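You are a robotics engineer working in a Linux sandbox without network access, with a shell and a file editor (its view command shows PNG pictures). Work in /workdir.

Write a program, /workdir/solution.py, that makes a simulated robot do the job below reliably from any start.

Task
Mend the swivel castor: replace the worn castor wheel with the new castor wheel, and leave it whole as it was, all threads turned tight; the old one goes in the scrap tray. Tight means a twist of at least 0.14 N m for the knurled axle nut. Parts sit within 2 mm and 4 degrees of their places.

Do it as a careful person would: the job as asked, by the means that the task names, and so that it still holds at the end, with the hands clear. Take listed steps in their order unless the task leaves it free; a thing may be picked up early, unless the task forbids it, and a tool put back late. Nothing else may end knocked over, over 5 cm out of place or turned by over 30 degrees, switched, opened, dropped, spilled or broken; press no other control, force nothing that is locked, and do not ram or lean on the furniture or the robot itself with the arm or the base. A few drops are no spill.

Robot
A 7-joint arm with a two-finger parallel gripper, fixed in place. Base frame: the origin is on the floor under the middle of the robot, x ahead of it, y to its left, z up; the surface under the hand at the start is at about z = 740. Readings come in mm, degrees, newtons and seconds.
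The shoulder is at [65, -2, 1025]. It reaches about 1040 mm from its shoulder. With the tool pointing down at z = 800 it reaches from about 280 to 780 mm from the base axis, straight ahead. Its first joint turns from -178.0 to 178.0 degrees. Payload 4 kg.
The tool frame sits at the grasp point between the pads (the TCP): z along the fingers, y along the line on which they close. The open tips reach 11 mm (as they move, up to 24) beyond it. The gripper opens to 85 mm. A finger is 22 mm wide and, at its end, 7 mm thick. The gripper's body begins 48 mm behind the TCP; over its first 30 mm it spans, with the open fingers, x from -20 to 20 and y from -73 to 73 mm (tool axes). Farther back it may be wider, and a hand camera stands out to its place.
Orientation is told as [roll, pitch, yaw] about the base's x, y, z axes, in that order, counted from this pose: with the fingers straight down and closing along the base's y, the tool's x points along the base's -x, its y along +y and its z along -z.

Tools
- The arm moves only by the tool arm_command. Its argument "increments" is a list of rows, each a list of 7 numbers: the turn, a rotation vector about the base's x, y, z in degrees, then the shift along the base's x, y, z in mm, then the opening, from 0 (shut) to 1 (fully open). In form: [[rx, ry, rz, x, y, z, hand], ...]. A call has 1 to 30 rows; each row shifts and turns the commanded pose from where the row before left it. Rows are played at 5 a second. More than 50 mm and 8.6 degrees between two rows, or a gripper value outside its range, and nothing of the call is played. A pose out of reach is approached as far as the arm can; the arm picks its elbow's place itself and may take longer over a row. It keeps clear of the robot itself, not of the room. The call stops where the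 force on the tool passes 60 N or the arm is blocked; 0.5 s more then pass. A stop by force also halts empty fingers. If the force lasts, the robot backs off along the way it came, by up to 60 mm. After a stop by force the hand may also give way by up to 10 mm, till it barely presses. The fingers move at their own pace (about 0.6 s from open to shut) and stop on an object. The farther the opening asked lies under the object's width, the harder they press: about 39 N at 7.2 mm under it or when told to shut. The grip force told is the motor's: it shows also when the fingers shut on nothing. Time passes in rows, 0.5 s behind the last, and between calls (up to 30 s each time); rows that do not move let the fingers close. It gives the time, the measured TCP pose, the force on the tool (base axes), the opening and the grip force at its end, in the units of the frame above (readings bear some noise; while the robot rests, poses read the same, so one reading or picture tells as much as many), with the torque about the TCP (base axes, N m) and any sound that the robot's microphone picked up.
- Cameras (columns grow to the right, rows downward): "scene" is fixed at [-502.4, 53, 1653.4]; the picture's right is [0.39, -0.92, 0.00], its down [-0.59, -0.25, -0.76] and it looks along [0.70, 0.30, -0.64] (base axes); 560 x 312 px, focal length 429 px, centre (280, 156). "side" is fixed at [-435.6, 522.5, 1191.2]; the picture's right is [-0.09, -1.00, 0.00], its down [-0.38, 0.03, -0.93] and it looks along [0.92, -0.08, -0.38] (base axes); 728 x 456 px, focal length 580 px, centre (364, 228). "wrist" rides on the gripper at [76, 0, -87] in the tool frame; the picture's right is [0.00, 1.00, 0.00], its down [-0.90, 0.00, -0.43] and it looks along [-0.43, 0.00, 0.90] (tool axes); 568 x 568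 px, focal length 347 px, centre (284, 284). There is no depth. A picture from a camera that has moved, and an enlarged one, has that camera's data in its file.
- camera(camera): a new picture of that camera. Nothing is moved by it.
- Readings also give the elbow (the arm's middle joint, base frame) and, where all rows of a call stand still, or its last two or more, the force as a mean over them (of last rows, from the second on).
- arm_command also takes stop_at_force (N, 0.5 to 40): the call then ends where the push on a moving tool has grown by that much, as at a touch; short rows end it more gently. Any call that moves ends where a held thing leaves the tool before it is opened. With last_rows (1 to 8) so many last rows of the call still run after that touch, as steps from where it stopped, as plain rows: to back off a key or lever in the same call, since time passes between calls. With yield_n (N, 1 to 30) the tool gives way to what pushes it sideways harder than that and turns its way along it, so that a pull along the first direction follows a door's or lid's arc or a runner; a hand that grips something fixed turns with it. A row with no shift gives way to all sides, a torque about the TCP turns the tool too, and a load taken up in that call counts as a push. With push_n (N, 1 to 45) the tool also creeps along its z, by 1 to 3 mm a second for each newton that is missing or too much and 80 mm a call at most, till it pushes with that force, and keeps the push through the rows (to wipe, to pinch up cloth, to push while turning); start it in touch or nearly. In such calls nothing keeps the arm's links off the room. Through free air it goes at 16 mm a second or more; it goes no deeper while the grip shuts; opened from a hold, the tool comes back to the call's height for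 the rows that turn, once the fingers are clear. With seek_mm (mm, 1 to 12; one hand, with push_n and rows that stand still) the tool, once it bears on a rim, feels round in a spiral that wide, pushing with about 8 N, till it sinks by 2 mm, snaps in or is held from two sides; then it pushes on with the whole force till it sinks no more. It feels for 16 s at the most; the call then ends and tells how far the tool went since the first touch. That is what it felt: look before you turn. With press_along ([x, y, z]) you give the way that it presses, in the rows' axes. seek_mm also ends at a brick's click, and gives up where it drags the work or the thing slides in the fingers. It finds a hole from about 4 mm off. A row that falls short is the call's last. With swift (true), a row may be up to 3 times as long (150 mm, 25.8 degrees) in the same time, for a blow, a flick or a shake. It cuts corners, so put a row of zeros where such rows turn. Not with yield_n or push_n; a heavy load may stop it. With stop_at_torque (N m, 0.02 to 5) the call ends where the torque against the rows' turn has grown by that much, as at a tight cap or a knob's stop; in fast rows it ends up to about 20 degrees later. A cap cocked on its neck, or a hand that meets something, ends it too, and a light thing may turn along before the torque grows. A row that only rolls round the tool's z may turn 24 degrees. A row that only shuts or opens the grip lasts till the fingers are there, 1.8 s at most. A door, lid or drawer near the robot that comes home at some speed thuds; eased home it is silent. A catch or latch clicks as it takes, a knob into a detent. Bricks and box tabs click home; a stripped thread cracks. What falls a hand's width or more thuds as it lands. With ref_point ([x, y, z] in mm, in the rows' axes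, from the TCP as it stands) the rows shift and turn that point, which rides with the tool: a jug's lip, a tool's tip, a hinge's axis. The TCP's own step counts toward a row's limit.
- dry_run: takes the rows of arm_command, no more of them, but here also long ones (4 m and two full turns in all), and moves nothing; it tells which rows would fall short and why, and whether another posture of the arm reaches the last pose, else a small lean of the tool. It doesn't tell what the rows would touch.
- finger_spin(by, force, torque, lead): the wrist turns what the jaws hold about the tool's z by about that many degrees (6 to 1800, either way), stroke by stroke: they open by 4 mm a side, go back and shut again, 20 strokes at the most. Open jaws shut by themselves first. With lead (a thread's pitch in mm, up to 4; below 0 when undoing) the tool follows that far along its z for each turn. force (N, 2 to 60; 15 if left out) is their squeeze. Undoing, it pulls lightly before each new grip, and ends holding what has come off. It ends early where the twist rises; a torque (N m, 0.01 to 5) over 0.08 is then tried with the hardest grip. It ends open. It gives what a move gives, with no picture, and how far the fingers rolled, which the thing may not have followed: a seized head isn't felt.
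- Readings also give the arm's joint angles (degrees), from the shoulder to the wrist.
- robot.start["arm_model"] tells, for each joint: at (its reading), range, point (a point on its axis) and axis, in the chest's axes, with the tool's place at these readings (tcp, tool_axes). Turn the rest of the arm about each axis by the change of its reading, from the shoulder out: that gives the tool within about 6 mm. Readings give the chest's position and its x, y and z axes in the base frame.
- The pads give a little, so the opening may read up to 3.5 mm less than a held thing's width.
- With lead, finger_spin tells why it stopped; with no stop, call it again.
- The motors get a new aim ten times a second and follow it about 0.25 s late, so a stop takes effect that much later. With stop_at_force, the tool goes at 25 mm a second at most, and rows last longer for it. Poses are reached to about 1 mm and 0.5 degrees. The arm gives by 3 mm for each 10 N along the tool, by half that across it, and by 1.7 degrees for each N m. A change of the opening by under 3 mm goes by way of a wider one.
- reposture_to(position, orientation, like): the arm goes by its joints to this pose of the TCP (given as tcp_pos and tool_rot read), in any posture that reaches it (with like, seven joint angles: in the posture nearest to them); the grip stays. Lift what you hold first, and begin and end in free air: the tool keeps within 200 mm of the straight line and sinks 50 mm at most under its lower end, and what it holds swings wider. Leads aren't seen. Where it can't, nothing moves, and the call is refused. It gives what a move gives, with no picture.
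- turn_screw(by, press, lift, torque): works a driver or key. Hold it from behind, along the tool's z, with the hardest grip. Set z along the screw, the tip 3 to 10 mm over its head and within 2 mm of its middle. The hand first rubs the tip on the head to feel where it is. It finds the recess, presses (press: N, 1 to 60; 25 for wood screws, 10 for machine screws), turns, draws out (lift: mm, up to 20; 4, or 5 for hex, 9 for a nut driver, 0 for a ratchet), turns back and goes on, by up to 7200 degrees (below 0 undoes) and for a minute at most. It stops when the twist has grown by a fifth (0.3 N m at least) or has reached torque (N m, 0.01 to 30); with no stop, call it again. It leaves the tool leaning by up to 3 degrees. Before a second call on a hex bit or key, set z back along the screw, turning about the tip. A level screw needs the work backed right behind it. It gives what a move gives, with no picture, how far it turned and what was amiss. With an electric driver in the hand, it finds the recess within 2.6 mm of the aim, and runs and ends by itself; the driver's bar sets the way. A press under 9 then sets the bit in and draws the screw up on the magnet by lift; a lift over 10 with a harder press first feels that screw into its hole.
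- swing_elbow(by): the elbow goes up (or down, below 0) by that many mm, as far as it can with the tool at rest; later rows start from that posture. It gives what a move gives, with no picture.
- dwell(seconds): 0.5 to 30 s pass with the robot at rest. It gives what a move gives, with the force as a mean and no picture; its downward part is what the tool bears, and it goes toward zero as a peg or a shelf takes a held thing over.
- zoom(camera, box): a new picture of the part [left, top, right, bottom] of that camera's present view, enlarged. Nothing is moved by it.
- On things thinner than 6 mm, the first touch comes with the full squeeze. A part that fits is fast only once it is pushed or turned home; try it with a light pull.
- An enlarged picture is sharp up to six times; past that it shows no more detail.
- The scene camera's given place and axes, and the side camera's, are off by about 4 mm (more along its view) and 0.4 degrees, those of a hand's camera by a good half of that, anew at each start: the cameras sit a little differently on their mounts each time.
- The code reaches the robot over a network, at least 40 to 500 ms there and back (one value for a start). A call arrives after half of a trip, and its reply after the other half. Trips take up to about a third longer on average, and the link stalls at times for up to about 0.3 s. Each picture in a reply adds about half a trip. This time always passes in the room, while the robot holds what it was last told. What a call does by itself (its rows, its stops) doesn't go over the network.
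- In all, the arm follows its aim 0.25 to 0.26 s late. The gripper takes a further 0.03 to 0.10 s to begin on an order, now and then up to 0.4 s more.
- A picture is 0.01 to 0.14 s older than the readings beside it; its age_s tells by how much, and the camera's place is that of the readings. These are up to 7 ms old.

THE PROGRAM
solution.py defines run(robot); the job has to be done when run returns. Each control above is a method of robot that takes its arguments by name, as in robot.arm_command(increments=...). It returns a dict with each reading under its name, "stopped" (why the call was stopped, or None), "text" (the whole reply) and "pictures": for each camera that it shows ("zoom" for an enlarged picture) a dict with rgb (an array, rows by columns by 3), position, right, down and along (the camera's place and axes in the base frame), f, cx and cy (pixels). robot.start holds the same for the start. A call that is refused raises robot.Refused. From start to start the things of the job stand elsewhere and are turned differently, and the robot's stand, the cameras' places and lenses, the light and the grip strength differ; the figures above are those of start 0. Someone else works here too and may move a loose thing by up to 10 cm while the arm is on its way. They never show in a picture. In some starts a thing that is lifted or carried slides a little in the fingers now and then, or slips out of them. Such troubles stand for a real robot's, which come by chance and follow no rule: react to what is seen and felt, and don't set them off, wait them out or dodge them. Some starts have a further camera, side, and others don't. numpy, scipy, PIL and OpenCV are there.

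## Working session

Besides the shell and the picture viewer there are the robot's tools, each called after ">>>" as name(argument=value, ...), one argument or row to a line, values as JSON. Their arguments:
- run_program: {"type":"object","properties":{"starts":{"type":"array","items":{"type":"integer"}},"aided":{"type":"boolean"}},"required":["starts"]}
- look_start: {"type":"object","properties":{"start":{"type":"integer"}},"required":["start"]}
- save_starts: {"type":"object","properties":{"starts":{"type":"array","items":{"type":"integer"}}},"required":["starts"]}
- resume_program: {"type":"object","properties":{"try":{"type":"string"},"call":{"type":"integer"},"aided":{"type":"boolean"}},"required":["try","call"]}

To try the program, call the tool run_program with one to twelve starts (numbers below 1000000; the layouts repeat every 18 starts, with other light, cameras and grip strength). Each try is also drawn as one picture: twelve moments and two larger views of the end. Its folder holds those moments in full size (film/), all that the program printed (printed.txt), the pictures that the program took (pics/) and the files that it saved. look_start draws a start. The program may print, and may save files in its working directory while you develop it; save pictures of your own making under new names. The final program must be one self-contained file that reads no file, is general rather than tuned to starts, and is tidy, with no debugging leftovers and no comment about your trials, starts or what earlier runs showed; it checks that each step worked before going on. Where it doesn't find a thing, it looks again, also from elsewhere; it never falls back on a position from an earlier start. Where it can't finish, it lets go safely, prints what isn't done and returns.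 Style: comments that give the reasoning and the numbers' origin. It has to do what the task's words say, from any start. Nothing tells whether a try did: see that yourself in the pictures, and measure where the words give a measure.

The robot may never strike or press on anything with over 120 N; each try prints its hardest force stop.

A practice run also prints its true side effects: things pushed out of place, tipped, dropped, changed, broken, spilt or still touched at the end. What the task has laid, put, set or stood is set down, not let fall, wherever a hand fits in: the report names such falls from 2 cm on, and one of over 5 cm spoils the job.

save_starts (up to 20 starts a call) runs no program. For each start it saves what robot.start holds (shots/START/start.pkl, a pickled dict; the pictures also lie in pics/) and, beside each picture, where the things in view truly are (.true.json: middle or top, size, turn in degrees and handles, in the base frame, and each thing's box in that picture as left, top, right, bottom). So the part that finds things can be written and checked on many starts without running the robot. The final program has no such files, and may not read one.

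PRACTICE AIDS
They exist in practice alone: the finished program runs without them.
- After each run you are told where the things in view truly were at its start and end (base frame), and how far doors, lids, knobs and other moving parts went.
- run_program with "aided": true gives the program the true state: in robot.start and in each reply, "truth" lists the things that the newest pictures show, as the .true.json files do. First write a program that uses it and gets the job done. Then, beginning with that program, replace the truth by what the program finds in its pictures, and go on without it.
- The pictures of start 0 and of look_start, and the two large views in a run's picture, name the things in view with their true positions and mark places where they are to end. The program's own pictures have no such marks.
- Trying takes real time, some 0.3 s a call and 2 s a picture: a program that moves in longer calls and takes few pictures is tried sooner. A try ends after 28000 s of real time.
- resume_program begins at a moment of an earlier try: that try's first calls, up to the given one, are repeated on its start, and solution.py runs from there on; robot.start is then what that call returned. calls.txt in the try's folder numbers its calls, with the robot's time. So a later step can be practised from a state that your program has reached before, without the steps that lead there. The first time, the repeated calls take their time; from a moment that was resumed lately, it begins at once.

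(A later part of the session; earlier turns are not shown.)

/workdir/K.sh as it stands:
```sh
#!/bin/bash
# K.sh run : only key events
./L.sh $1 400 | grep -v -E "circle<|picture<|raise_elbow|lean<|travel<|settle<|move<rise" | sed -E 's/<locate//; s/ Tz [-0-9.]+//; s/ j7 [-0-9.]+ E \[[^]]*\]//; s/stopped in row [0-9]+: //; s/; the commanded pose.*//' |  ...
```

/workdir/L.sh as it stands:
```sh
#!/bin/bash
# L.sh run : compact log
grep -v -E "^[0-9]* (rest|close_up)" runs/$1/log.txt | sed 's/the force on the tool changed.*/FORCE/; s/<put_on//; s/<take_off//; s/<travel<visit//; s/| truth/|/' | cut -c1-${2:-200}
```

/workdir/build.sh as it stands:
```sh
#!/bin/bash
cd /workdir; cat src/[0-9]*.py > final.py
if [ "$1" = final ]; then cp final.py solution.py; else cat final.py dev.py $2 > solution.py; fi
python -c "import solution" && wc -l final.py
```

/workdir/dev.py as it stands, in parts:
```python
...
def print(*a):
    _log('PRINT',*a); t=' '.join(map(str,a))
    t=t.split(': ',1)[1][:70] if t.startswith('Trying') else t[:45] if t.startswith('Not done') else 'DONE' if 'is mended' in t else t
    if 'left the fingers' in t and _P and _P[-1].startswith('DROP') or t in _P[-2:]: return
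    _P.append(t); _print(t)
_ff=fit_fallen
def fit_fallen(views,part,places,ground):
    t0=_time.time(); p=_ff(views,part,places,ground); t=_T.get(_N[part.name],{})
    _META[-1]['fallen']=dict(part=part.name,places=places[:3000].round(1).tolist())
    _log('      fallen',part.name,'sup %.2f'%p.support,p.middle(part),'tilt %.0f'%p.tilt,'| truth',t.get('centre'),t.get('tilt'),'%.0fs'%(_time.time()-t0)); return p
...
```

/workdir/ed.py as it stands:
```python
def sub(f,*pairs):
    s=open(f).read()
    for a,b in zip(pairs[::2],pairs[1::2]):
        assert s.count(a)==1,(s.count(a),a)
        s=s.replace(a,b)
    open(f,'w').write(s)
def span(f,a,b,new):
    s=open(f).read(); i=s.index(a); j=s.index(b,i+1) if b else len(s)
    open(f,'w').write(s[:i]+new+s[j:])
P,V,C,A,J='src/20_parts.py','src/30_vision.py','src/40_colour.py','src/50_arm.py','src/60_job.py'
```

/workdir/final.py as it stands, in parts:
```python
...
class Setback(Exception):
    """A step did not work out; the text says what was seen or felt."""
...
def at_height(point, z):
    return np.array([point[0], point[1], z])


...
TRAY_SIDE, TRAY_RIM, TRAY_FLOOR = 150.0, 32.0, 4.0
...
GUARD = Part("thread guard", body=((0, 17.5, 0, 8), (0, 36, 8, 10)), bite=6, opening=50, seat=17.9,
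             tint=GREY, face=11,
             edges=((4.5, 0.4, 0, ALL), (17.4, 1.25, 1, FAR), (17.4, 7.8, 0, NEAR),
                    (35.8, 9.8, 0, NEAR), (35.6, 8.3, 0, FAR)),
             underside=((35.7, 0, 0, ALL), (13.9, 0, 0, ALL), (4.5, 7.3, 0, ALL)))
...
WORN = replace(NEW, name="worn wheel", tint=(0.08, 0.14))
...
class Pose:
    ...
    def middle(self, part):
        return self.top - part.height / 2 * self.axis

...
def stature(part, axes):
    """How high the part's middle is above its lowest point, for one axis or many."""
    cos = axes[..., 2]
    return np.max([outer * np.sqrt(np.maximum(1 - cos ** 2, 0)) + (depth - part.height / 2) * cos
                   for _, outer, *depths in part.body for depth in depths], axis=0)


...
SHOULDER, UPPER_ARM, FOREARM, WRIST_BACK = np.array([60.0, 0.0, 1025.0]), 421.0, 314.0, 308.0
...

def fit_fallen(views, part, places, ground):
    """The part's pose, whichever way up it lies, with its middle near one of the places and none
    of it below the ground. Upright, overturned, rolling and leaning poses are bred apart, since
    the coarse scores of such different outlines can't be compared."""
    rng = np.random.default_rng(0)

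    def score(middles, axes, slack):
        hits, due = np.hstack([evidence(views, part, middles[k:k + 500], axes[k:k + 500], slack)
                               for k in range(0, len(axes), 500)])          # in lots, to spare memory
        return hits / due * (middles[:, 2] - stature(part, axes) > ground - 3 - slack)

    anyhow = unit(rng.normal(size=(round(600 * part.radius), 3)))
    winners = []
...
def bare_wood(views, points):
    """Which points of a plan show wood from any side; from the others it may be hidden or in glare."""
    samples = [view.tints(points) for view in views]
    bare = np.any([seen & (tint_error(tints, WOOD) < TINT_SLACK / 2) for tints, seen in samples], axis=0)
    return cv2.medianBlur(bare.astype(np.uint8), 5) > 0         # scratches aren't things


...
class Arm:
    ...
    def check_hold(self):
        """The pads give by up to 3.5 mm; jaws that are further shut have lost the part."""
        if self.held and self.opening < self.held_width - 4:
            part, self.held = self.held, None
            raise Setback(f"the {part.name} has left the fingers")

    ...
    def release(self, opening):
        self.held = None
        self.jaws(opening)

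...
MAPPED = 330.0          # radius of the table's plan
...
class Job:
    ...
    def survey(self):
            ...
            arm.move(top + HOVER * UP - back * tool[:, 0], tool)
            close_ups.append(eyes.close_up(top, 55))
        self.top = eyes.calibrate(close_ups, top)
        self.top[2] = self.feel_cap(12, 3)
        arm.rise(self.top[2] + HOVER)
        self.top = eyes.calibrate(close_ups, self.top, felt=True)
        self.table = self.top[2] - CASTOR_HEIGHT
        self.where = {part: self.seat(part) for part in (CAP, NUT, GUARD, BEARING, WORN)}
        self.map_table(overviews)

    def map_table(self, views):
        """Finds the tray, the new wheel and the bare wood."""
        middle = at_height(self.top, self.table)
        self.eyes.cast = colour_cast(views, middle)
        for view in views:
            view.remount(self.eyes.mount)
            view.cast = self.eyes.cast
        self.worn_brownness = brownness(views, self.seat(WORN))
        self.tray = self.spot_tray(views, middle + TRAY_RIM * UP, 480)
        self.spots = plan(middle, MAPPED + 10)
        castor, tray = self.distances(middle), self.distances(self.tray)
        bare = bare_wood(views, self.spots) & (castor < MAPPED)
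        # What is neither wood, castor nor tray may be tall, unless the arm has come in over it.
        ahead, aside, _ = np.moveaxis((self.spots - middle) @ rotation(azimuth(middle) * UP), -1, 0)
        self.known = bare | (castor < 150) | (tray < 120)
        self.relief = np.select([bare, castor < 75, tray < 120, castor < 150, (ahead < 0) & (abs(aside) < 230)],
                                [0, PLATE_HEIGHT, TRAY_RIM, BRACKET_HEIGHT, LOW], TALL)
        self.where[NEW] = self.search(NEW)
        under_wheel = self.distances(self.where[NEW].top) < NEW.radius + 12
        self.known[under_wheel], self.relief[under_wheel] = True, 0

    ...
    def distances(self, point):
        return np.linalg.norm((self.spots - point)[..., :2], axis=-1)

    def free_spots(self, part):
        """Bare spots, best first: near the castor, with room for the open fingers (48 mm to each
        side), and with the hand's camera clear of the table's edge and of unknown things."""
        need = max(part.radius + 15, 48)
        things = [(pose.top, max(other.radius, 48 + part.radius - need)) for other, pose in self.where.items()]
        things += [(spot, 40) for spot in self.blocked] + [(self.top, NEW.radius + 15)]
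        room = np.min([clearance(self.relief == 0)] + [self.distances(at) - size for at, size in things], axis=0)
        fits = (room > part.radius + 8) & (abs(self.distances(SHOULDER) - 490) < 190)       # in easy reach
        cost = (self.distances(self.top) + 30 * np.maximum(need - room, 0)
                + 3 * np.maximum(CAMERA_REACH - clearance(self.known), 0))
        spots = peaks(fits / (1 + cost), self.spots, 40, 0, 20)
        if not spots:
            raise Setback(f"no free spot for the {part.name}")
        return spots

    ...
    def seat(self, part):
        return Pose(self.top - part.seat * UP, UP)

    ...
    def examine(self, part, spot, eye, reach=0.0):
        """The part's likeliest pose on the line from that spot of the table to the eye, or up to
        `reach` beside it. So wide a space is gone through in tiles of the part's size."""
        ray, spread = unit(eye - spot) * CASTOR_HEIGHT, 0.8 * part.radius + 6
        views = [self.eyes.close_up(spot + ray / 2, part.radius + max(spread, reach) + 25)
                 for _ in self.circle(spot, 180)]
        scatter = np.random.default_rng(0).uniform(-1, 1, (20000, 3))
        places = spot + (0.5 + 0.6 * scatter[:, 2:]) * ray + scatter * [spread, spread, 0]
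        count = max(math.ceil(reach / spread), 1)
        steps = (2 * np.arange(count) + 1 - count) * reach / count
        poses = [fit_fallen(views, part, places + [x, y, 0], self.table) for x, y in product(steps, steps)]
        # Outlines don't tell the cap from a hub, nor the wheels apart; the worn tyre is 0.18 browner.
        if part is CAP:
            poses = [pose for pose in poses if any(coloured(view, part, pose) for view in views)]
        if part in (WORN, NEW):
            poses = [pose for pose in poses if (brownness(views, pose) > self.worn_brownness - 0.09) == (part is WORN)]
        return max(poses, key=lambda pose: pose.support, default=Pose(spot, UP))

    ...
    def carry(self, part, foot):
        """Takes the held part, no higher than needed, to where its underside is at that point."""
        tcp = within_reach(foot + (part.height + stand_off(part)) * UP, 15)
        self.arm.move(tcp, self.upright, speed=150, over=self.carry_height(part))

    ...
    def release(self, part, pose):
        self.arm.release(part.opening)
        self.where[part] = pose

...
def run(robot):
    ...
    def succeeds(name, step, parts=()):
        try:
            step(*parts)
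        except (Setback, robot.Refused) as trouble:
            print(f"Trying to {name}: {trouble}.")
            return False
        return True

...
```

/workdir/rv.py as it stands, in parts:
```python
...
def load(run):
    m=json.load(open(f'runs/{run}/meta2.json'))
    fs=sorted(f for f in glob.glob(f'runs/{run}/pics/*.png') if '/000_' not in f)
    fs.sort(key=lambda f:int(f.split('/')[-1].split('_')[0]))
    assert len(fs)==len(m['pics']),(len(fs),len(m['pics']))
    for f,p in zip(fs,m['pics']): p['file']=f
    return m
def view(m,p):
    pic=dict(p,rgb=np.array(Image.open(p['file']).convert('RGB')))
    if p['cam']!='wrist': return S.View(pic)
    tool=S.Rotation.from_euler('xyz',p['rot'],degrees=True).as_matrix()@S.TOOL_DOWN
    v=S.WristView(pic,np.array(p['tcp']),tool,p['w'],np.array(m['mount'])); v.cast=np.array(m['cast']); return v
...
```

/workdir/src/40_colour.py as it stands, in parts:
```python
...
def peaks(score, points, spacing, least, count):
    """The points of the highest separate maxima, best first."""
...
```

View /tmp/m.png

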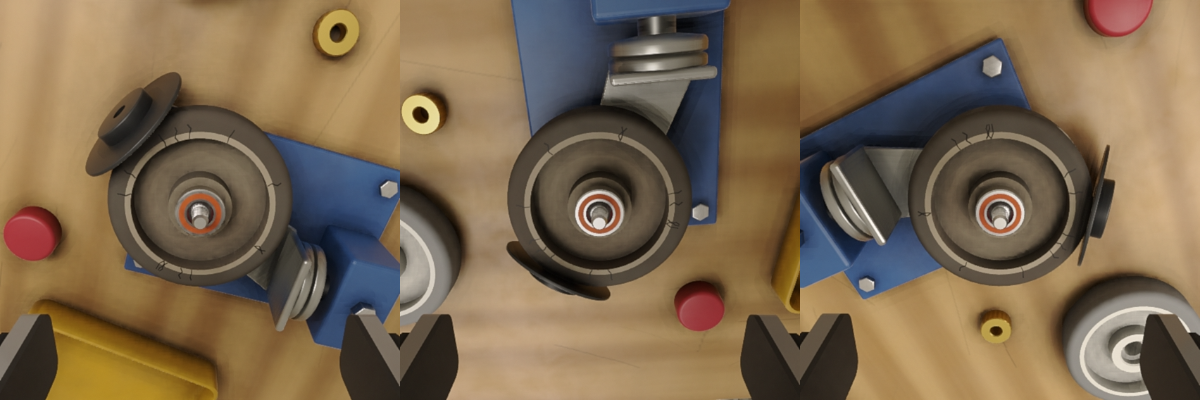

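```bash
cd /workdir && cat > /tmp/p.py <<'E'
from ed import *
sub(A,'''jaws that are further shut have lost the part."""
        if self.held and self.opening < self.held_width - 4:
            part, self.held = self.held, None
''','''jaws that are further shut have lost the part. They are
        opened at once, as they may have shut on the axle."""
        part = self.held
        if part and self.opening < self.held_width - 4:
            self.release(part.opening)
''')
sub(V,'''def fit_fallen(views, part, places, ground):
    """The part's pose, whichever way up it lies, with its middle near one of the places and none
    of it below the ground. Upright, overturned, rolling and leaning poses are bred apart, since
    the coarse scores of such different outlines can't be compared."""
''','''def fit_fallen(views, part, places, ground, seat):
    """The part's pose, whichever way up it lies, with its middle near one of the places. It can't
    be below the ground nor, on the axle, below its seat. Upright, overturned, rolling and leaning
    poses are bred apart, since the coarse scores of such different outlines can't be compared."""
''','''        return hits / due * (middles[:, 2] - stature(part, axes) > ground - 3 - slack)
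''','''        on_axle = np.linalg.norm((middles - seat.top)[:, :2], axis=1) < 15
        lowest = np.where(on_axle, seat.middle(part)[2], ground + stature(part, axes))
        return hits / due * (middles[:, 2] > lowest - 3 - slack * ~on_axle)
''')
sub(J,'''        poses = [fit_fallen(views, part, places + [x, y, 0], self.table) for x, y in product(steps, steps)]
''','''        poses = [fit_fallen(views, part, places + [x, y, 0], self.table, self.seat(part))
                 for x, y in product(steps, steps)]
''','''        if not spots:
            raise Setback(f"no free spot''','''        if part is WORN:
            spots.append(at_height(self.tray, self.table + TRAY_FLOOR))
        if not spots:
            raise Setback(f"no free spot''',
'''        """Bare spots, best first: near the castor, with room for the open fingers (48 mm to each
        side), and with the hand's camera clear of the table's edge and of unknown things."""''',
'''        """Bare spots, best first: near the castor, rather not toward the table's front edge, with room
        for the open fingers (48 mm to each side), and with the hand's camera clear of unknown things."""''',
'''        cost = (self.distances(self.top) + 30 * np.maximum(need - room, 0)
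''','''        cost = (self.distances(self.top) - 0.3 * self.distances(SHOULDER) + 30 * np.maximum(need - room, 0)
''','''peaks(fits / (1 + cost), self.spots''','''peaks(fits * (cost.max() - cost), self.spots''',
'''        """Takes the held part, no higher than needed, to where its underside is at that point."""''',
'''        """Takes the held part to where its underside is at that point: low and gently, so that
        it won't roll far if it slips."""''','speed=150, over','speed=80, over')
sub('dev.py','def fit_fallen(views,part,places,ground):','def fit_fallen(views,part,places,ground,seat):','_ff(views,part,places,ground)','_ff(views,part,places,ground,seat)')
E
PYTHONPATH=. python /tmp/p.py && ./build.sh dev drop.py && cat > x1.py <<'E'
from rv import *
from itertools import product
m=load('032_start102'); P=m['pics']; top=np.array(m['top'])
idx=[i for i,p in enumerate(P) if p.get('fallen',{}).get('part')=='thread guard']
i=idx[2]; vs=[view(m,p) for p in P[i-2:i+1]]
pl=np.array(P[i]['fallen']['places'])-[25.25,25.25,0]
for x,y in product((-25.25,25.25),repeat=2):
    pose=S.fit_fallen(vs,S.GUARD,pl+[x,y,0],740,S.Pose(top-S.GUARD.seat*S.UP,S.UP)); print('%.2f %.0f'%(pose.support,pose.tilt),pose.middle(S.GUARD))
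E
python x1.py
```

```text
1510 final.py
0.52 168 [680.28 -48.56 800.42]
0.62 75 [630.69 -18.24 775.76]
0.51 175 [678.5  -49.6  800.35]
0.52 167 [680.12 -48.74 800.07]
```

>>> run_program(
  starts=[200,201,202,203,204,205,206,207,209,109],
  aided=true,
)

```text
start 200: the program ran to its end; ended at 1509 s after 599 calls; force stops 0; side effects: none; picture: runs/033_start200/film.png
truly, at the start (base frame, mm): new castor wheel middle [412.0, -46.0, 754.0], turned -79.0 degrees; thread guard middle [530.0, 0.0, 803.0], turned -90.0 degrees; hub cap middle [530.0, 0.0, 817.0], turned -90.0 degrees; worn castor wheel middle [530.0, 0.0, 783.0], turned -90.0 degrees; castor scrap top [570.0, -200.0, 744.0], turned -97.0 degrees; scrap tray middle [570.0, -200.0, 756.0], turned -97.0 degrees
truly, at the end (base frame, mm): new castor wheel middle [530.0, 0.0, 783.0], turned -74.0 degrees; wheel bearing middle [530.0, 0.0, 798.0], turned -90.0 degrees; thread guard middle [531.0, -1.0, 803.0], turned -88.0 degrees; knurled axle nut middle [530.0, 0.0, 814.0], turned -41.0 degrees; hub cap middle [530.0, 0.0, 817.0], turned -75.0 degrees; worn castor wheel middle [570.0, -195.0, 758.0], turned -122.0 degrees; castor scrap top [571.0, -200.0, 744.0], turned -97.0 degrees; scrap tray middle [571.0, -200.0, 756.0], turned -97.0 degrees; castor leaflet middle [814.0, -18.0, 873.0], turned -88.0 degrees; purple gift box middle [530.0, 355.0, 757.0], turned -90.0 degrees
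DROP take off the thread guard r 40 z [785.0, 820.0] tilt 15
DROP put the worn wheel in the scrap tray r 61 z [740.0, 832.0] tilt 39
DROP fit the new wheel r 118 z [740.0, 768.0] tilt 0
the new wheel doesn't sit right in the fingers.
The nut holds 0.21 N m.
DONE
calls 593 clock 1509.0 grip 24.7

start 201: the program ran to its end; ended at 2188 s after 1037 calls; force stops 0; side effects: none; picture: runs/033_start201/film.png
truly, at the start (base frame, mm): new castor wheel middle [665.0, 132.0, 754.0], turned 95.0 degrees; thread guard middle [730.0, 0.0, 803.0], turned -90.0 degrees; hub cap middle [730.0, 0.0, 817.0], turned -90.0 degrees; worn castor wheel middle [730.0, 0.0, 783.0], turned -90.0 degrees; castor scrap top [749.0, -172.0, 744.0], turned -97.0 degrees
truly, at the end (base frame, mm): new castor wheel middle [730.0, 0.0, 783.0], turned 105.0 degrees; thread guard middle [730.0, 0.0, 803.0], turned -90.0 degrees; knurled axle nut middle [730.0, 0.0, 814.0], turned 73.0 degrees; hub cap middle [730.0, 0.0, 817.0], turned -167.0 degrees; worn castor wheel middle [751.0, -187.0, 758.0], turned -16.0 degrees; scrap tray middle [748.0, -187.0, 756.0], turned -93.0 degrees; castor leaflet middle [1032.0, 18.0, 873.0], turned -86.0 degrees; purple gift box middle [730.0, 355.0, 757.0], turned -90.0 degrees
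DROP take off the hub cap r 1 z [809.0, 827.0] tilt 0
DROP put the worn wheel in the scrap tray r 60 z [738.0, 805.0] tilt 17
the hand met something.
DROP fit the new wheel r 65 z [737.0, 791.0] tilt 13
DROP fit the bearing r 38 z [797.0, 810.0] tilt 180
The nut holds 0.21 N m.
DROP fit the hub cap r 76 z [739.0, 771.0] tilt 23
DONE
calls 1027 clock 2188.0 grip 37.4

start 202: the program ran to its end; ended at 1432 s after 686 calls; force stops 0; side effects: none; picture: runs/033_start202/film.png
truly, at the start (base frame, mm): new castor wheel middle [476.0, 232.0, 754.0], turned -83.0 degrees; thread guard middle [580.0, 50.0, 803.0], turned -90.0 degrees; hub cap middle [580.0, 50.0, 817.0], turned -90.0 degrees; worn castor wheel middle [580.0, 50.0, 783.0], turned -90.0 degrees; castor scrap top [561.0, -136.0, 744.0], turned -94.0 degrees; scrap tray middle [561.0, -136.0, 756.0], turned -94.0 degrees
truly, at the end (base frame, mm): new castor wheel middle [580.0, 50.0, 783.0], turned -83.0 degrees; wheel bearing middle [580.0, 50.0, 798.0], turned -90.0 degrees; thread guard middle [581.0, 51.0, 803.0], turned -86.0 degrees; knurled axle nut middle [580.0, 50.0, 814.0], turned -94.0 degrees; hub cap middle [580.0, 50.0, 817.0], turned -60.0 degrees; worn castor wheel middle [563.0, -131.0, 758.0], turned -57.0 degrees; castor scrap top [561.0, -135.0, 744.0], turned -94.0 degrees; scrap tray middle [561.0, -135.0, 756.0], turned -94.0 degrees; castor leaflet middle [864.0, 106.0, 873.0], turned -89.0 degrees; purple gift box middle [580.0, 405.0, 757.0], turned -90.0 degrees
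DROP take off the axle nut r 70 z [740.0, 752.0] tilt 0
DROP take off the thread guard r 8 z [781.0, 843.0] tilt 38
the hand met something.
DROP put the worn wheel in the scrap tray r 26 z [728.0, 862.0] tilt 60
the bearing stops 4 mm over its seat.
The nut holds 0.21 N m.
DONE
calls 680 clock 1432.2 grip 23.6

start 203: the program ran to its end; ended at 1827 s after 809 calls; force stops 0; side effects: none; picture: runs/033_start203/film.png
truly, at the start (base frame, mm): new castor wheel middle [501.0, 125.0, 754.0], turned -60.0 degrees; thread guard middle [580.0, 0.0, 803.0], turned -90.0 degrees; hub cap middle [580.0, 0.0, 817.0], turned -90.0 degrees; worn castor wheel middle [580.0, 0.0, 783.0], turned -90.0 degrees; castor scrap top [678.0, -230.0, 744.0], turned -104.0 degrees
truly, at the end (base frame, mm): new castor wheel middle [580.0, 0.0, 783.0], turned -75.0 degrees; thread guard middle [580.0, -1.0, 803.0], turned -83.0 degrees; knurled axle nut middle [580.0, 0.0, 814.0], turned 77.0 degrees; hub cap middle [580.0, 0.0, 817.0], turned -90.0 degrees; worn castor wheel middle [677.0, -226.0, 758.0], turned -85.0 degrees; castor leaflet middle [844.0, 126.0, 873.0], turned -93.0 degrees; scrap tray middle [678.0, -230.0, 756.0], turned -104.0 degrees; purple gift box middle [580.0, 355.0, 757.0], turned -90.0 degrees
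DROP take off the axle nut r 36 z [797.0, 811.0] tilt 6
DROP take off the bearing r 0 z [792.0, 805.0] tilt 0
DROP put the worn wheel in the scrap tray r 27 z [728.0, 860.0] tilt 56
DROP fit the new wheel r 70 z [734.0, 793.0] tilt 13
The nut holds 0.21 N m.
DROP fit the hub cap r 206 z [740.0, 758.0] tilt 0
DONE
calls 799 clock 1827.1 grip 41.8

start 204: the program ran to its end; ended at 1453 s after 589 calls; force stops 0; side effects: none; picture: runs/033_start204/film.png
truly, at the start (base frame, mm): new castor wheel middle [534.0, 93.0, 754.0], turned -93.0 degrees; thread guard middle [630.0, -50.0, 803.0], turned -90.0 degrees; hub cap middle [630.0, -50.0, 817.0], turned -90.0 degrees; worn castor wheel middle [630.0, -50.0, 783.0], turned -90.0 degrees; castor scrap top [600.0, -264.0, 744.0], turned -87.0 degrees; scrap tray middle [600.0, -264.0, 756.0], turned -87.0 degrees
truly, at the end (base frame, mm): new castor wheel middle [630.0, -49.0, 783.0], turned -95.0 degrees; wheel bearing middle [630.0, -50.0, 798.0], turned 15.0 degrees; thread guard middle [630.0, -50.0, 803.0], turned 92.0 degrees; knurled axle nut middle [630.0, -50.0, 814.0], turned 75.0 degrees; hub cap middle [630.0, -50.0, 817.0], turned 3.0 degrees; worn castor wheel middle [601.0, -259.0, 758.0], turned -83.0 degrees; castor scrap top [600.0, -264.0, 744.0], turned -88.0 degrees; scrap tray middle [600.0, -264.0, 756.0], turned -88.0 degrees; castor leaflet middle [929.0, -49.0, 873.0], turned -87.0 degrees; purple gift box middle [630.0, 305.0, 757.0], turned -90.0 degrees
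DROP take off the hub cap r 75 z [738.0, 776.0] tilt 90
DROP take off the thread guard r 119 z [740.0, 750.0] tilt 180
the hand met something.
DROP take off the bearing r 121 z [740.0, 753.0] tilt 0
The nut holds 0.21 N m.
DONE
calls 583 clock 1453.0 grip 25.5

start 205: the program ran to its end; ended at 1535 s after 760 calls; force stops 0; side effects: none; picture: runs/033_start205/film.png
truly, at the start (base frame, mm): new castor wheel middle [438.0, -3.0, 754.0], turned 66.0 degrees; thread guard middle [580.0, 0.0, 803.0], turned -90.0 degrees; hub cap middle [580.0, 0.0, 817.0], turned -90.0 degrees; worn castor wheel middle [580.0, 0.0, 783.0], turned -90.0 degrees; castor scrap top [645.0, -256.0, 744.0], turned -91.0 degrees; purple gift box middle [580.0, 355.0, 757.0], turned -90.0 degrees
truly, at the end (base frame, mm): new castor wheel middle [580.0, 0.0, 783.0], turned 68.0 degrees; thread guard middle [581.0, 0.0, 803.0], turned -90.0 degrees; knurled axle nut middle [580.0, 0.0, 814.0], turned -16.0 degrees; hub cap middle [580.0, 0.0, 817.0], turned -90.0 degrees; worn castor wheel middle [645.0, -248.0, 758.0], turned -90.0 degrees; castor scrap top [645.0, -256.0, 744.0], turned -91.0 degrees; castor leaflet middle [875.0, -51.0, 873.0], turned -87.0 degrees; scrap tray middle [645.0, -256.0, 756.0], turned -91.0 degrees; purple gift box middle [580.0, 355.0, 757.0], turned -90.0 degrees
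DROP fit the new wheel r 81 z [738.0, 778.0] tilt 5
DROP fit the bearing r 76 z [740.0, 753.0] tilt 0
DROP fit the axle nut r 143 z [740.0, 752.0] tilt 180
the nut slides past the thread without taking; it will be turned over.
the arm stopped short: stopped in row 2: the arm was blocked; the comm
the axle nut came to rest 5 mm off its height.
the arm stopped short: stopped in row 4: the arm was blocked; the comm
the arm stopped short: stopped in row 8: the arm was blocked; the comm
The nut holds 0.20 N m.
DROP fit the hub cap r 85 z [740.0, 757.0] tilt 0
DONE
calls 752 clock 1534.5 grip 26.4

start 206: the program ran to its end; ended at 1333 s after 616 calls; force stops 0; side effects: none; picture: runs/033_start206/film.png
truly, at the start (base frame, mm): new castor wheel middle [309.0, 571.0, 754.0], turned -97.0 degrees; thread guard middle [410.0, 481.0, 803.0], turned -45.0 degrees; hub cap middle [410.0, 481.0, 817.0], turned -45.0 degrees; worn castor wheel middle [410.0, 481.0, 783.0], turned -45.0 degrees; castor scrap top [615.0, 339.0, 744.0], turned -51.0 degrees
truly, at the end (base frame, mm): new castor wheel middle [410.0, 481.0, 783.0], turned -96.0 degrees; wheel bearing middle [411.0, 481.0, 798.0], turned -53.0 degrees; thread guard middle [410.0, 481.0, 803.0], turned -19.0 degrees; hub cap middle [410.0, 481.0, 817.0], turned -171.0 degrees; worn castor wheel middle [611.0, 343.0, 758.0], turned -45.0 degrees; castor leaflet middle [631.0, 655.0, 873.0], turned -45.0 degrees; scrap tray middle [615.0, 339.0, 756.0], turned -51.0 degrees; purple gift box middle [159.0, 732.0, 757.0], turned -45.0 degrees
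DROP take off the hub cap r 90 z [740.0, 757.0] tilt 180
DROP take off the axle nut r 35 z [797.0, 811.0] tilt 4
DROP take off the thread guard r 92 z [740.0, 750.0] tilt 0
DROP fit the bearing r 40 z [797.0, 810.0] tilt 0
The nut holds 0.20 N m.
DONE
calls 608 clock 1333.1 grip 20.6

start 207: the program ran to its end; ended at 1652 s after 803 calls; force stops 0; side effects: none; picture: runs/033_start207/film.png
truly, at the start (base frame, mm): new castor wheel middle [567.0, 202.0, 754.0], turned -103.0 degrees; thread guard middle [580.0, 50.0, 803.0], turned -90.0 degrees; hub cap middle [580.0, 50.0, 817.0], turned -90.0 degrees; worn castor wheel middle [580.0, 50.0, 783.0], turned -90.0 degrees; castor scrap top [638.0, -133.0, 744.0], turned -96.0 degrees; scrap tray middle [638.0, -133.0, 756.0], turned -96.0 degrees
truly, at the end (base frame, mm): new castor wheel middle [580.0, 51.0, 783.0], turned -103.0 degrees; thread guard middle [580.0, 50.0, 803.0], turned -91.0 degrees; knurled axle nut middle [580.0, 50.0, 814.0], turned 6.0 degrees; hub cap middle [580.0, 50.0, 817.0], turned -110.0 degrees; worn castor wheel middle [642.0, -141.0, 758.0], turned -103.0 degrees; castor scrap top [641.0, -141.0, 744.0], turned -93.0 degrees; scrap tray middle [641.0, -141.0, 756.0], turned -93.0 degrees; castor leaflet middle [882.0, 62.0, 873.0], turned -94.0 degrees; purple gift box middle [580.0, 405.0, 757.0], turned -90.0 degrees
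DROP take off the hub cap r 89 z [740.0, 757.0] tilt 180
DROP put the worn wheel in the scrap tray r 61 z [741.0, 800.0] tilt 16
DROP fit the axle nut r 110 z [740.0, 752.0] tilt 180
the nut slides past the thread without taking; it will be turned over.
The nut holds 0.20 N m.
DONE
calls 797 clock 1651.6 grip 44.6

start 209: the program ran to its end; ended at 3817 s after 1734 calls; force stops 0; side effects: castor bearing on the floor; picture: runs/033_start209/film.png
truly, at the start (base frame, mm): new castor wheel middle [619.0, 137.0, 754.0], turned 28.0 degrees; thread guard middle [630.0, 0.0, 803.0], turned -90.0 degrees; hub cap middle [630.0, 0.0, 817.0], turned -90.0 degrees; worn castor wheel middle [630.0, 0.0, 783.0], turned -90.0 degrees; castor scrap top [659.0, -221.0, 744.0], turned -102.0 degrees; scrap tray middle [659.0, -221.0, 756.0], turned -102.0 degrees
truly, at the end (base frame, mm): new castor wheel middle [619.0, 137.0, 754.0], turned 28.0 degrees; thread guard middle [538.0, 72.0, 745.0], turned -90.0 degrees; knurled axle nut middle [546.0, -78.0, 746.0], turned 75.0 degrees; hub cap middle [706.0, 86.0, 749.0], turned -90.0 degrees; worn castor wheel middle [630.0, 0.0, 783.0], turned -90.0 degrees; castor scrap top [663.0, -223.0, 744.0], turned -102.0 degrees; castor leaflet middle [906.0, -2.0, 873.0], turned -91.0 degrees; scrap tray middle [663.0, -223.0, 756.0], turned -102.0 degrees
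DROP take off the bearing r 1714 z [-3.0, 29.0] tilt 90
the hand met something.
Not done: take off the bearing; put the worn 
calls 1732 clock 3817.1 grip 29.4

start 109: the program ran to its end; ended at 1155 s after 556 calls; force stops 0; side effects: none; picture: runs/033_start109/film.png
truly, at the start (base frame, mm): new castor wheel middle [690.0, 96.0, 754.0], turned -31.0 degrees; thread guard middle [680.0, -50.0, 803.0], turned -90.0 degrees; hub cap middle [680.0, -50.0, 817.0], turned -90.0 degrees; worn castor wheel middle [680.0, -50.0, 783.0], turned -90.0 degrees; castor scrap top [723.0, -284.0, 744.0], turned -105.0 degrees
truly, at the end (base frame, mm): new castor wheel middle [680.0, -50.0, 783.0], turned -32.0 degrees; wheel bearing middle [680.0, -50.0, 798.0], turned -77.0 degrees; thread guard middle [680.0, -49.0, 803.0], turned -91.0 degrees; knurled axle nut middle [680.0, -50.0, 814.0], turned -106.0 degrees; hub cap middle [680.0, -50.0, 817.0], turned -72.0 degrees; worn castor wheel middle [721.0, -277.0, 758.0], turned -89.0 degrees; castor scrap top [723.0, -284.0, 744.0], turned -105.0 degrees; scrap tray middle [723.0, -284.0, 756.0], turned -105.0 degrees; castor leaflet middle [973.0, 21.0, 873.0], turned -86.0 degrees; purple gift box middle [680.0, 305.0, 757.0], turned -90.0 degrees
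DROP take off the hub cap r 77 z [740.0, 758.0] tilt 0
DROP fit the thread guard r 42 z [785.0, 820.0] tilt 15
The nut holds 0.23 N m.
the hand met something.
DONE
calls 552 clock 1155.0 grip 24.5
```

```bash
cd /workdir; cp -r src src_v4; ./K.sh 033_start205 165 | awk '/slides past/{f=1} f' | sed -E 's/<set_down<back_off/<sd/' | head -42; ./K.sh 033_start109 150 | grep -B4 -A1 "met something"
```

```text
PRINT Trying to fit the axle nut: the nut slides past the thread without taking; it will be turned over.
458 move<carry<sd 898.5 [591.7, 114.4, 803.5] [0.1, 0.0, -89.4] F [-0.2, 0.3, -0.2] w 22.8 25.7 
      sight axle nut (3, 4, 5) OK sup 0.94 [592.03 114.24 790.06] tilt 0.6 | [592.0, 114.0, 784.0] [778.0, 790.0] 180
462 move<sd 903.3 [591.7, 115.2, 769.8] [0.1, 0.0, -89.4] F [-1.1, -0.6, -0.4] w 22.8 26.0 
463 move<sd 905.1 [591.7, 115.0, 765.7] [0.1, 0.0, -89.4] F [0.2, 1.2, 0.7] w 22.8 25.9 ["FORCE
464 jaws<release<release<sd 906.5 [591.8, 115.1, 765.7] [0.1, 0.0, -89.4] F [-0.27, 0.19, 0.08] w 40.2 0.0 
      grip False [584.08 116.3  764.91] z [ 0.62 -0.17 -0.77] x [-0.74  0.2  -0.64] lean 40 w 22 cost 92.3 crowd 0.0
      grip False [631.99 168.87 757.63] z [ 0.91  0.24 -0.34] x [0.33 0.09 0.94] lean 70 w 22 cost 107.4 crowd 0.0
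473 move<approach<retrieve 924.5 [568.6, 120.9, 783.2] [-0.1, -40.2, -15.2] F [-0.5, 0.6, 1.0] w 40.2 0.1 
474 move<approach<retrieve 926.2 [584.3, 116.1, 764.7] [-0.1, -40.2, -15.2] F [0.9, -0.8, 0.3] w 40.2 0.1 
475 jaws<seize<retrieve 927.7 [584.2, 116.5, 765.4] [0.0, -40.3, -15.2] F [0.16, 0.38, 1.9] w 21.9 26.0 
476 move<retrieve 930.1 [568.6, 121.0, 804.8] [-0.1, -40.2, -15.1] F [-0.4, -0.1, 0.4] w 21.9 26.0 
488 move<retrieve 954.1 [631.3, 168.2, 763.0] [-0.1, 69.9, -165.4] F [0.6, -0.7, -1.0] w 21.9 25.6 
489 move<retrieve 955.4 [631.5, 168.4, 761.1] [0.0, 69.9, -165.3] F [-0.2, 0.4, -0.1] w 21.9 25.6 ["FORCE
490 jaws<release<retrieve 956.8 [631.5, 168.3, 761.1] [0.0, 69.9, -165.3] F [-0.02, -0.02, 0.14] w 40.5 0.0 
491 move<retrieve 958.7 [608.9, 162.4, 775.1] [-0.1, 69.9, -165.4] F [0.5, -0.6, -0.2] w 40.5 0.0 
      fallen axle nut sup 0.78 [656.94 175.15 752.47] tilt 90 | [657.0, 175.0, 752.0] 90 3s
      grip False [655.54 174.76 769.17] z [ 0.08  0.02 -1.  ] x [0.96 0.26 0.09] lean 5 w 22 cost 58.4 crowd 0.0
      grip False [636.69 170.13 757.63] z [ 0.91  0.24 -0.34] x [0.33 0.09 0.94] lean 70 w 22 cost 52.9 crowd 0.0
525 move<approach<retrieve 1015.6 [652.8, 174.8, 791.9] [-0.1, 5.1, -165.0] F [1.4, -0.2, 0.4] w 39.6 0.0 
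526 move<approach<retrieve 1017.2 [655.8, 174.7, 769.2] [-0.1, 5.2, -165.0] F [0.7, 0.0, 0.1] w 39.6 0.1 
527 jaws<seize<retrieve 1018.6 [655.7, 174.7, 769.2] [-0.1, 5.2, -165.0] F [-0.01, 0.23, 0.3] w 22.2 25.8 
528 move<retrieve 1021.1 [654.0, 174.0, 813.8] [-0.1, 5.1, -165.0] F [0.0, -0.1, -0.4] w 22.2 25.1 
537 move<retrieve 1036.8 [637.1, 170.0, 763.3] [0.0, 69.6, -164.9] F [-0.2, 0.2, 0.4] w 22.2 26.1 
538 move<retrieve 1038.3 [637.3, 169.4, 760.6] [0.3, 69.6, -164.7] F [-0.4, -0.4, -0.3] w 22.2 26.0 ["FORCE
539 jaws<release<retrieve 1039.7 [637.1, 169.4, 760.6] [0.3, 69.6, -164.7] F [0.3, -0.02, 0.59] w 40.5 0.1 
540 move<retrieve 1041.6 [614.0, 164.2, 774.4] [0.3, 69.6, -164.7] F [-0.2, -0.4, -0.3] w 40.5 0.0 
      fallen axle nut sup 0.87 [650.22 172.66 745.5 ] tilt 1 | [650.0, 173.0, 746.0] 0 4s
      grip True [650.28 172.77 765.47] z [ 0.  0. -1.] x [-0.87  0.49  0.  ] lean 0 w 22 cost 1.2 crowd 0.0
568 move 1085.3 [650.6, 172.2, 859.8] [-0.1, 0.2, -29.3] F [-0.1, -0.2, 0.3] w 39.7 0.1 
570 move<approach 1090.1 [650.7, 172.6, 801.3] [-0.1, 0.3, -29.4] F [-0.3, -0.3, -0.1] w 39.7 0.1 
      sight axle nut (10, 3) no sup 0.00 [632.39 188.83 766.4 ] tilt 0.0 | [741.0, 176.0, 746.0] [740.0, 752.0] 0
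      sight axle nut (10,) no sup 0.00 [639.82 183.25 751.91] tilt 0.0 | [741.0, 176.0, 746.0] [740.0, 752.0] 0
      fallen axle nut sup 0.90 [740.47 175.76 745.61] tilt 1 | [741.0, 176.0, 746.0] 0 3s
      grip False [731.27 173.31 766.44] z [ 0.62  0.17 -0.77] x [0.74 0.2  0.64] lean 40 w 22 cost 50.1 crowd 0.0
      grip False [ 606.34 -130.87  766.44] z [-0.17  0.62 -0.77] x [-0.2   0.74  0.64] lean 40 w 22 cost 10.3 crowd 0.0
603 move<approach<retrieve 1146.0 [714.3, 169.2, 785.9] [0.2, 39.8, -165.0] F [0.6, -0.3, 0.3] w 40.8 0.0 
604 move<approach<retrieve 1147.8 [731.3, 173.4, 766.7] [0.2, 39.8, -164.9] F [0.8, 0.0, 0.0] w 40.6 0.1 
605 jaws<seize<retrieve 1149.3 [731.3, 173.3, 766.6] [0.2, 39.8, -164.9] F [-0.1, 0.28, 0.04] w 22.8 26.2 
606 move<retrieve 1151.9 [716.4, 169.1, 805.2] [0.3, 39.8, -164.9] F [0.6, -0.5, 0.2] w 22.8 25.8 
PRINT Trying to fit the axle nut: the arm stopped short: the arm was blocked
615 move<carry<sd 1168.9 [591.0, 113.5, 805.1] [-0.1, 0.1, -89.4] F [-0.3, -0.3, 0.7] w 22.8 25.9 ['stops so far: 1']
475 move<approach<pick 1043.6 [623.5, -103.4, 786.2] [-0.1, -0.3, 25.7] F [-0.5, 0.0, 0.8] w 50.4 0.0 
      sight hub cap (4, 3) OK sup 0.92 [ 624.11 -103.22  756.88] tilt 0.0 | [624.0, -103.0, 749.0] [740.0, 758.0] 0
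      sight hub cap (4,) OK sup 0.84 [ 623.88 -103.2   757.32] tilt 0.0 | [624.0, -103.0, 749.0] [740.0, 758.0] 0
479 move<approach<pick 1047.9 [624.5, -104.4, 768.5] [-0.2, -0.4, 25.8] F [0.4, -0.1, 1.1] w 50.4 0.1 ["FORCE
PRINT Trying to fit the hub cap: the hand met something.
      grip True [ 623.64 -103.26  765.2 ] z [ 0.  0. -1.] x [-0.56 -0.83  0.  ] lean 0 w 34 cost 53.0 crowd 25.0
```

```bash
cd /workdir && ./L.sh 033_start205 400 | sed -E 's/ Tz [-0-9.]+//; s/; the commanded pose.*//; s/<retrieve<locate//; s/ w [0-9. ]*j7/ j7/' | grep -v -E "^ +(sight|grip|fallen)" | grep -B3 -E "^PRINT.*(blocked|came to rest)" | cut -c1-170; head -c 400 runs/033_start205/calls.txt; grep -E "^6(1[5-9]|20)" runs/033_start205/calls.txt | cut -c1-200 | head -4
```

```text
612 move<lean<travel 1161.2 [607.4, -130.6, 909.7] [-0.2, 13.6, -75.0] F [0.8, 0.0, -1.5] j7 120.9 E [ 332 -145] 
613 move<lean<travel 1162.3 [606.9, -131.3, 909.6] [-0.2, 26.8, -75.3] F [-1.1, -0.4, -0.3] j7 124.5 E [ 350 -185] 
614 move<lean<travel 1163.6 [607.2, -127.6, 911.3] [0.0, 37.2, -74.7] F [-0.6, -0.3, -0.8] j7 125.6 E [ 363 -213] ['the forearm leant on something, up to 29 N', 'stops so
PRINT Trying to fit the axle nut: the arm stopped short: stopped in row 2: the arm was blocked
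--
619 move<settle<gauge<set_down<back_off 1175.1 [590.5, 103.8, 801.8] [0.9, 35.7, -89.0] F [1.1, -0.2, -0.9] j7 108.2 E [ 367 -152] ['stops so far: 1']
623 move<set_down<back_off 1183.2 [591.4, 104.9, 771.1] [0.8, 35.6, -89.0] F [0.8, 1.0, -0.2] j7 109.4 E [ 382 -157] ['stops so far: 1']
624 move<set_down<back_off 1184.3 [591.6, 104.7, 771.4] [0.9, 35.8, -89.0] F [0.7, 0.8, 1.5] j7 109.6 E [ 382 -157] ['stops so far: 1', "stopped in row 2: FORCE
PRINT Trying to clear the hand: the axle nut came to rest 5 mm off its height.
--
636 move<set_down<back_off 1203.8 [605.7, -130.6, 767.4] [1.4, 35.5, -88.4] F [-1.4, -0.6, 0.2] j7 121.2 E [ 346 -259] ['the forearm leant on something, up to 29 N', 'sto
637 jaws<release<release<set_down<back_off 1205.3 [606.5, -130.4, 767.7] [1.5, 35.5, -88.3] F [-0.1, -0.12, -0.09] j7 121.2 E [ 345 -262] ['the forearm leant on something
638 move<rise<back_off 1206.5 [604.9, -130.8, 799.1] [1.4, 35.4, -88.6] F [0.3, 0.5, 0.4] j7 119.9 E [ 337 -258] ['the forearm leant on something, up to 17 N', 'stops so 
PRINT Trying to clear the hand: the arm stopped short: stopped in row 4: the arm was blocked
639 move<rise<let_go 1208.8 [605.9, -126.7, 937.0] [1.3, 36.2, -87.7] F [-0.1, 0.1, 1.4] j7 113.8 E [ 312 -231] ['the forearm leant on something, up to 23 N', 'stops so f
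PRINT Trying to let go: the arm stopped short: stopped in row 8: the arm was blocked
1 1.2 s arm_command
2 2.3 s dwell
3 2.5 s camera
4 3.9 s dwell
5 4.0 s zoom
6 7.4 s arm_command
7 9.1 s reposture_to
8 10.5 s arm_command
9 11.6 s dwell
10 12.8 s dwell
11 12.9 s camera
12 14.1 s dwell
13 14.2 s zoom
14 17.7 s arm_command
15 18.8 s dwell
16 18.9 s camera
17 20.1 s dwell
18 20.3 s zoom
19 23.7 s arm_command
20 24.9 s dwell
21 25.0 s camera
22 26.2 s dwell
23 26.3 s zoom
24 28.2 s a615 1155.9 s arm_command
616 1157.1 s arm_command
617 1160.1 s arm_command
618 1161.2 s arm_command
```

```bash
cd /workdir && cat > /tmp/p.py <<'E'
from ed import *
sub(J,'''        castor, tray = self.distances(middle), self.distances(self.tray)
        bare = bare_wood(views, self.spots) & (castor < MAPPED)
''','''        castor = self.distances(middle)
        bare = bare_wood(views, self.spots) & (castor < MAPPED)
        tray = (self.distances(self.tray) < 120) & (castor < MAPPED)        # its corners are 106 mm out
''','(castor < 150) | (tray < 120)','(castor < 150) | tray','castor < 75, tray < 120, castor','castor < 75, tray, castor',
'''        self.map_table(overviews)
''','''        self.map_table(overviews)
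        # Over the tray the camera has to be on the castor's side, as nothing is known of the other.
        self.upright = min(turns[::2], key=lambda tool: tool[:, 0] @ (self.tray - self.top))
''','except (Setback, robot.Refused) as trouble:','except (Setback, robot.Refused, ValueError) as trouble:         # the last: a fit without data')
E
PYTHONPATH=. python /tmp/p.py && ./build.sh && awk 'length>120{print FILENAME": "FNR": "length}' src/*.py; python -m pyflakes final.py 2>&1 | head
```

```text
1513 final.py
python3.13: No module named pyflakes
```

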